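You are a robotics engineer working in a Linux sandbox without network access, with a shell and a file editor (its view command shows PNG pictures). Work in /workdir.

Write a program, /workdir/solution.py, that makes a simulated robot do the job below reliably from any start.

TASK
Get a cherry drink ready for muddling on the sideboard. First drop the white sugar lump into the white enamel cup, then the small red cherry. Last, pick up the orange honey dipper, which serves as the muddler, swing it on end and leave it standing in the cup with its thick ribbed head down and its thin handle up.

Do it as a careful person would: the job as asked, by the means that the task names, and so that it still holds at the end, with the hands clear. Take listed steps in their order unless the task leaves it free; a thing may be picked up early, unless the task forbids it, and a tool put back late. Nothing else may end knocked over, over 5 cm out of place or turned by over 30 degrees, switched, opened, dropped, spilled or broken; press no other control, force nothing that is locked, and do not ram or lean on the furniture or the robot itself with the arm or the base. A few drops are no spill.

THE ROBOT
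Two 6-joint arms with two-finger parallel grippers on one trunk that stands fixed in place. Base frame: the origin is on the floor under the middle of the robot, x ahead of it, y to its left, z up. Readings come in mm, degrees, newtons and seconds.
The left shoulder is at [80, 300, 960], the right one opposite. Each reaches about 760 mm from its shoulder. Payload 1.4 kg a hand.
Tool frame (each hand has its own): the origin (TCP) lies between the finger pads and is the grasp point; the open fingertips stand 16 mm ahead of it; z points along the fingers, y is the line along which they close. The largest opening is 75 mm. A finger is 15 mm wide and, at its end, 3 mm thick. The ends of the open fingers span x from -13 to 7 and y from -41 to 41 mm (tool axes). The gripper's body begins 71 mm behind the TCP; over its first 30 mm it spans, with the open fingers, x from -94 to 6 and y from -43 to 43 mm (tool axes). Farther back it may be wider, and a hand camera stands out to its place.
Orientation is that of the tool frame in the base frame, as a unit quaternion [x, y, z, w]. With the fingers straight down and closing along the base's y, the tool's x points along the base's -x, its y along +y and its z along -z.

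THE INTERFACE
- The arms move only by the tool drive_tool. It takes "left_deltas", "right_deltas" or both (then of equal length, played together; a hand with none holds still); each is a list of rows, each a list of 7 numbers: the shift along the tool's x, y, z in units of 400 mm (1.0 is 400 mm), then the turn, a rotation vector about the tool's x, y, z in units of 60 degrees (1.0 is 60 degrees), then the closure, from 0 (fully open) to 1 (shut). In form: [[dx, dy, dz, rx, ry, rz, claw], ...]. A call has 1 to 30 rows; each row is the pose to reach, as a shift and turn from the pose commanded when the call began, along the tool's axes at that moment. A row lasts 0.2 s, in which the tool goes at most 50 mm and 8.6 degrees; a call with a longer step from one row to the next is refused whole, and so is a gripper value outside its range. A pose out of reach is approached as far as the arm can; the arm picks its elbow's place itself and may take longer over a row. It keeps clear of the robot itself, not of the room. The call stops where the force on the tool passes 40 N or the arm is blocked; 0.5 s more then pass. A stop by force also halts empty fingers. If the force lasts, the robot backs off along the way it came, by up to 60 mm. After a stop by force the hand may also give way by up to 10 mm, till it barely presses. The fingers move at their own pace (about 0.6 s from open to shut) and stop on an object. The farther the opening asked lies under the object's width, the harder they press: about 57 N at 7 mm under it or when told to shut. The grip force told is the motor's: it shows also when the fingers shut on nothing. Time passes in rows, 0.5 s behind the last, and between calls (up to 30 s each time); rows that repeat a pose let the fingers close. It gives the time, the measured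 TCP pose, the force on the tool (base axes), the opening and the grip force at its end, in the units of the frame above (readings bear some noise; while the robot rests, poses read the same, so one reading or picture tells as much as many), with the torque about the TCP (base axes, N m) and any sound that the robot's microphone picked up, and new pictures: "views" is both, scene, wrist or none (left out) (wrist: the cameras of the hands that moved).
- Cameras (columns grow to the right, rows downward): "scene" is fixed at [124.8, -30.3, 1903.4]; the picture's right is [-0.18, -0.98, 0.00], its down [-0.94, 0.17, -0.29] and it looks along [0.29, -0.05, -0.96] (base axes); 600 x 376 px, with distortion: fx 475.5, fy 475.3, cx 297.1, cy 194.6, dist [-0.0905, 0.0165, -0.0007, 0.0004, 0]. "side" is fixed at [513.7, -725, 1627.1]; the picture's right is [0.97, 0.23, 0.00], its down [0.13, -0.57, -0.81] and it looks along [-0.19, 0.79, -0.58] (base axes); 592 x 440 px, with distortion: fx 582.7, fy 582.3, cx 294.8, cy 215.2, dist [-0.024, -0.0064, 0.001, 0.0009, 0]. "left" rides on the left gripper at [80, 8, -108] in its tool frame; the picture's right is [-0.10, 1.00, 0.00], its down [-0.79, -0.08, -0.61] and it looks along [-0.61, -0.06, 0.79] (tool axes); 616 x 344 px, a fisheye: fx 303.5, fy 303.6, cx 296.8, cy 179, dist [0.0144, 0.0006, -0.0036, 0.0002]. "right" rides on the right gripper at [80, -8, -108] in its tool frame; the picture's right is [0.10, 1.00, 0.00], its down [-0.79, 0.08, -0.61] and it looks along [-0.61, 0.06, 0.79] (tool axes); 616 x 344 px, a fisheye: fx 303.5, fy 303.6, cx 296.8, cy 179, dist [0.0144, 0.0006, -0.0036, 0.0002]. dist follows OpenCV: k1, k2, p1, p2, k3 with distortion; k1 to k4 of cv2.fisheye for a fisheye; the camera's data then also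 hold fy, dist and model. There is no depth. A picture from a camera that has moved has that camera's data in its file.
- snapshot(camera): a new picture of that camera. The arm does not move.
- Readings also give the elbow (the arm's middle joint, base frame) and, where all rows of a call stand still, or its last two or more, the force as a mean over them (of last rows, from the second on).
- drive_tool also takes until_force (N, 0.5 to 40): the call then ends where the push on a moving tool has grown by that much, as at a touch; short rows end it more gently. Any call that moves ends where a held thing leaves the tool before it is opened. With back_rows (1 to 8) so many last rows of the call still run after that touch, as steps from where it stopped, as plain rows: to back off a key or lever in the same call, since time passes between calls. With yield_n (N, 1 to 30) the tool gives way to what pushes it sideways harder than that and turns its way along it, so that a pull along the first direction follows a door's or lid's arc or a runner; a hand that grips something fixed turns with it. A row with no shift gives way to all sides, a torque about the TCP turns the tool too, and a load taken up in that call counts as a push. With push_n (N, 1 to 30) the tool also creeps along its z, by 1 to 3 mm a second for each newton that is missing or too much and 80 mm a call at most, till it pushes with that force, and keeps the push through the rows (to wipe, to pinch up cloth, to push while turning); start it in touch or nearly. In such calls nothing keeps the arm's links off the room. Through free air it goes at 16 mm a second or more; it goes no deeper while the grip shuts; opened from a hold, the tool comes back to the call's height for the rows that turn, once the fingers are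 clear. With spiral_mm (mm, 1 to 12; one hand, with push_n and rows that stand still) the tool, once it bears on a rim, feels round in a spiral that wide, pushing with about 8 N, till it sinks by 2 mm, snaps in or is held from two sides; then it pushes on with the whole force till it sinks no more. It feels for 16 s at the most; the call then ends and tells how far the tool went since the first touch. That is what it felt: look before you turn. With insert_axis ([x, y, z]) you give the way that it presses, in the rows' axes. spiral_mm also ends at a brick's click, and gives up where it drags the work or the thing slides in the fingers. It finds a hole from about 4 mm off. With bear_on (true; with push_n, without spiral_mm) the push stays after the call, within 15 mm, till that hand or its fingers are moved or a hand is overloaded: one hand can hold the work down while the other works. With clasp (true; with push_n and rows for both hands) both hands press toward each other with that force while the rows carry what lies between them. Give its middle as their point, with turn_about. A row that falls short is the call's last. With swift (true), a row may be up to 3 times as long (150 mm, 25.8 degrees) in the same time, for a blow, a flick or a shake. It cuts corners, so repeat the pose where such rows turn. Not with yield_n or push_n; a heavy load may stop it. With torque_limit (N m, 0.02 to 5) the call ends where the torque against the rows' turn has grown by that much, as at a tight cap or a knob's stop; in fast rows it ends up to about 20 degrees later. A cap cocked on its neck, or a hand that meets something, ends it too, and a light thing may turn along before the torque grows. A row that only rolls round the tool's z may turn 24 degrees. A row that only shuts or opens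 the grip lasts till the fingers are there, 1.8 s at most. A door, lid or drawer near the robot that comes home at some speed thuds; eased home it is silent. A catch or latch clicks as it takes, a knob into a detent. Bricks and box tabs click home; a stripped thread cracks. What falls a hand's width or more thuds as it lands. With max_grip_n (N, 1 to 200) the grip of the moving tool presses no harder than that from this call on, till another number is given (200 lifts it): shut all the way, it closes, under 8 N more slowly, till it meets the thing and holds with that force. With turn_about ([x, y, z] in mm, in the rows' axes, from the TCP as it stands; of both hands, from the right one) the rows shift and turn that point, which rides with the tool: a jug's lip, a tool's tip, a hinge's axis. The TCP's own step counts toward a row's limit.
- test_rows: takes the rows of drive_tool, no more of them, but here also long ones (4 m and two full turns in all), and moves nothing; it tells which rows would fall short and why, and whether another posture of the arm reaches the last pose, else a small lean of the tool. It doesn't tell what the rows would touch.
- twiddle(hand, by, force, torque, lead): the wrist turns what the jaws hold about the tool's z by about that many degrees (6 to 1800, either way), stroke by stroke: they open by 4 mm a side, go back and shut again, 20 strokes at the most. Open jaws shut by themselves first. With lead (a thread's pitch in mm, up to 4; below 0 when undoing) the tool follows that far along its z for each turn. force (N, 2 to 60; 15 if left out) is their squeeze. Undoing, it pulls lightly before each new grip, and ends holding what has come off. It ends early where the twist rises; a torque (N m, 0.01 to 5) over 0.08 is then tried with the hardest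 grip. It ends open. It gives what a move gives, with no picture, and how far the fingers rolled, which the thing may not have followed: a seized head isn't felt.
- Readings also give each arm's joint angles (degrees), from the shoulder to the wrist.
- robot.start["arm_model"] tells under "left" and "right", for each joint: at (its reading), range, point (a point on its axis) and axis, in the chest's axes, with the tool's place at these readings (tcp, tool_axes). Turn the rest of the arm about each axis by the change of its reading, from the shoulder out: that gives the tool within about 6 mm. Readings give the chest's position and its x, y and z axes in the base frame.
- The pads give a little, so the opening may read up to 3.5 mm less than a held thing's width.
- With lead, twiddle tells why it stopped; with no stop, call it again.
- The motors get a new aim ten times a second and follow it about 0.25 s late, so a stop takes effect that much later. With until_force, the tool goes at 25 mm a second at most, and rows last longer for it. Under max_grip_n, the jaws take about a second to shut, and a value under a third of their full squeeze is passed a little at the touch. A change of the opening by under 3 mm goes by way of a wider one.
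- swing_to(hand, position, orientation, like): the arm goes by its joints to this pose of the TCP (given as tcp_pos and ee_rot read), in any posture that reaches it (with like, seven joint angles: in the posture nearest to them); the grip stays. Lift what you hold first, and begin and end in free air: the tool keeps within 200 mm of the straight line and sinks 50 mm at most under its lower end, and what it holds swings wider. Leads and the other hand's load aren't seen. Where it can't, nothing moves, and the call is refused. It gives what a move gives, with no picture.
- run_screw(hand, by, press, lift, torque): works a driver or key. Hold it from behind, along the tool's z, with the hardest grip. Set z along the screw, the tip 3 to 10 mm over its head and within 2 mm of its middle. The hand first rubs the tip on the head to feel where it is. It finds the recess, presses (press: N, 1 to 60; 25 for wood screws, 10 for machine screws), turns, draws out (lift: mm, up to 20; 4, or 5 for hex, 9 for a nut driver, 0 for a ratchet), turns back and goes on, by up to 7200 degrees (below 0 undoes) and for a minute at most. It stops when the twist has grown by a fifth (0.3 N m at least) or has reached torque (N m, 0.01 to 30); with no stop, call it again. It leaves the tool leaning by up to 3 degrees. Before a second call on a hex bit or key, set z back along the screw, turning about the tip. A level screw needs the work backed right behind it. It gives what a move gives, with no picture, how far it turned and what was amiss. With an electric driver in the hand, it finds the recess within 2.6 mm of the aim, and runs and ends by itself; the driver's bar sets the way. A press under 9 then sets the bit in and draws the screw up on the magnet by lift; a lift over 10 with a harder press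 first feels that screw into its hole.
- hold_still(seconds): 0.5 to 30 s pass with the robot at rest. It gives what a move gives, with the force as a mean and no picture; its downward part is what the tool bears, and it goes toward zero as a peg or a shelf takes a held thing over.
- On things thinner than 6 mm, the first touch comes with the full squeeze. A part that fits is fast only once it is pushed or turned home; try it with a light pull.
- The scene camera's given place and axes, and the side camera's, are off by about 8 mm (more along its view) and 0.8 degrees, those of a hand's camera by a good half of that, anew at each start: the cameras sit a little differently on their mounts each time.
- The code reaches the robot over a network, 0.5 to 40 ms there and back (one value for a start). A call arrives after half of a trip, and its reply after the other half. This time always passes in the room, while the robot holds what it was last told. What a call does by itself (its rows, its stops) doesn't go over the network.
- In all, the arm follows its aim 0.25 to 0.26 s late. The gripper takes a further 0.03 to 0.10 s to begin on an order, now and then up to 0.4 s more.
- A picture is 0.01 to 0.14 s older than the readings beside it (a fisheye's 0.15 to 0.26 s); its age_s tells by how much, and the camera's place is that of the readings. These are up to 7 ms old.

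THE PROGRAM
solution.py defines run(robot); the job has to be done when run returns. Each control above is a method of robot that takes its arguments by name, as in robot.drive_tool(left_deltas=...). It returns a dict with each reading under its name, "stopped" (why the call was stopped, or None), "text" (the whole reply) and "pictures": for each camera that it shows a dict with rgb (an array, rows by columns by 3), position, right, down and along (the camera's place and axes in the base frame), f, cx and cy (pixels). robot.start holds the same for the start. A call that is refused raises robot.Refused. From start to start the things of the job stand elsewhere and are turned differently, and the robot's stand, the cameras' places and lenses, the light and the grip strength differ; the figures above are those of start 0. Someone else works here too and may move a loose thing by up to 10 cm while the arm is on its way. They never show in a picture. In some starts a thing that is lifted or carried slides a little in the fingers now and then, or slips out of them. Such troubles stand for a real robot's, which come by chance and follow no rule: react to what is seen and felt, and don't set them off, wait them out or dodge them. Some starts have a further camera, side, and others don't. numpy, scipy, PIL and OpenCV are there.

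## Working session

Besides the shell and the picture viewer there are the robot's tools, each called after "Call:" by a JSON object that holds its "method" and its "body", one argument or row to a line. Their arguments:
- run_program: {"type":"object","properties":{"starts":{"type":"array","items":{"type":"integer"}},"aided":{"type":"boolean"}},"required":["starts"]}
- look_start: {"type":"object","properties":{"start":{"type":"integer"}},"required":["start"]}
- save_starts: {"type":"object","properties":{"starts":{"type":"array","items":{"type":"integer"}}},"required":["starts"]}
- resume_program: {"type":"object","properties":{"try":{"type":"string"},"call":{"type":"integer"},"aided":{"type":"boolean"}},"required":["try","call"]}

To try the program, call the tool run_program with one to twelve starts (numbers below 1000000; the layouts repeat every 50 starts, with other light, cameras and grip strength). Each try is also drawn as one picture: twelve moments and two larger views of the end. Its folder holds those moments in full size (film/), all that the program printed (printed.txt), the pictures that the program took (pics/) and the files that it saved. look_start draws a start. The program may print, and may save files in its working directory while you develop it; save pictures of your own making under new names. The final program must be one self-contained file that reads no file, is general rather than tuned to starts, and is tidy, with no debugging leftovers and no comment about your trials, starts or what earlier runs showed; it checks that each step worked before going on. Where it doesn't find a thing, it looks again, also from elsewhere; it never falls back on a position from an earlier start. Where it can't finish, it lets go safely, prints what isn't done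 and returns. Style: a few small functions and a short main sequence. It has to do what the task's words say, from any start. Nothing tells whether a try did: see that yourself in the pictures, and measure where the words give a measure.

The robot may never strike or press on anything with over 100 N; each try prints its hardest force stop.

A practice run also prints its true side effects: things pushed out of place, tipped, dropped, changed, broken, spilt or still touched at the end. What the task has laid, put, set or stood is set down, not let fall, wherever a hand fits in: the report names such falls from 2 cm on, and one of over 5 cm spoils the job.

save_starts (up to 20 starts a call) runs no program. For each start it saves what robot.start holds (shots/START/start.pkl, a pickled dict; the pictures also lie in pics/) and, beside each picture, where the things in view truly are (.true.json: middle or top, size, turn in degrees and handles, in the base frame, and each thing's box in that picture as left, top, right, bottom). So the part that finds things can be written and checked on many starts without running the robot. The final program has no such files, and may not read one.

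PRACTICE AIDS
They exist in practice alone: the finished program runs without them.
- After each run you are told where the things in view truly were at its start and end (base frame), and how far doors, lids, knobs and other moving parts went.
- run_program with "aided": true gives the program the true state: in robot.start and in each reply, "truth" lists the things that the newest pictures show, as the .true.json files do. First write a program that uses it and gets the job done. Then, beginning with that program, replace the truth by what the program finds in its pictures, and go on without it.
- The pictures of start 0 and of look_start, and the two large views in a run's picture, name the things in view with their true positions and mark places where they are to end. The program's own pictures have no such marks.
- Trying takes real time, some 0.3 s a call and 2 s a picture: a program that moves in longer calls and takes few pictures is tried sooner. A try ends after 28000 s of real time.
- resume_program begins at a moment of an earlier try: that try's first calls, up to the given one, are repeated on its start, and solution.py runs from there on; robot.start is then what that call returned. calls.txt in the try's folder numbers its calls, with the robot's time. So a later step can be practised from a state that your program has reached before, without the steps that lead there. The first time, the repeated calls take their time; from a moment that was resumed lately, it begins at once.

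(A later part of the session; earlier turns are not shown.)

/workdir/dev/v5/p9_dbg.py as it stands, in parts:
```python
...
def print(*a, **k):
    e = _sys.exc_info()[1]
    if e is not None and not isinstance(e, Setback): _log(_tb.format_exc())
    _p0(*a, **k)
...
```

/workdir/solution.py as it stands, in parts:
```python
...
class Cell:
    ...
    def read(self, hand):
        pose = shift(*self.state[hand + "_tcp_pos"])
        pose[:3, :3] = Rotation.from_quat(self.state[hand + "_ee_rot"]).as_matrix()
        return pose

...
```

View /workdir/dev/b.jpg

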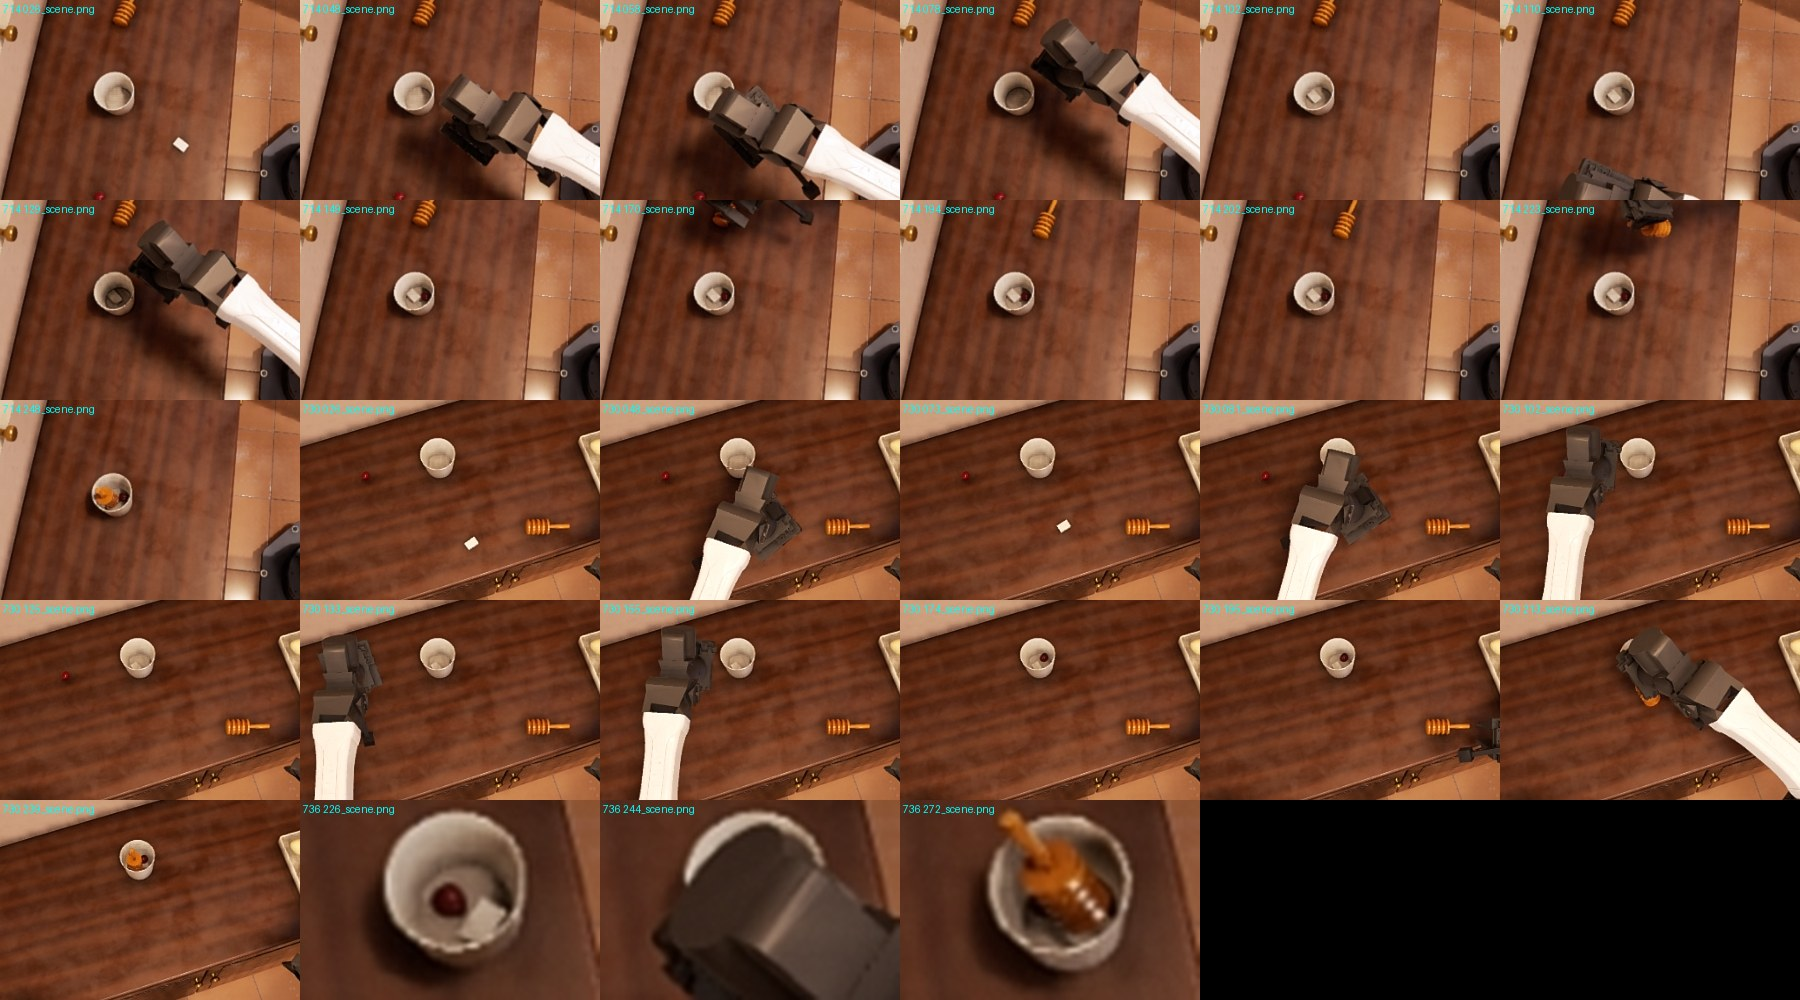

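```bash
cd /workdir; cmp solution.py runs/046_start745/solution.py && echo "identical to the tried file"; grep -nE "open\(|pickle|truth|np\.load|imread|development|start [0-9]|trial|TODO|debug" solution.py; grep -nE "^(import|from) |print\(" solution.py; python3 -m pyflakes solution.py 2>&1 | head -3; python3 -c "import ast;ast.parse(open('solution.py').read());print('parses')"
```

```text
identical to the tried file
7:from collections import namedtuple
8:from copy import copy, deepcopy
9:from functools import partial
11:import cv2
12:import numpy as np
13:from scipy.ndimage import binary_erosion, binary_opening, gaussian_filter1d, map_coordinates
14:from scipy.optimize import least_squares
15:from scipy.spatial import cKDTree
16:from scipy.spatial.transform import Rotation
1441:            print(f"Trying again: {setback}.")
1486:            print(f"Not done: the {name} is not in the cup.")
python3.13: No module named pyflakes
parses
```

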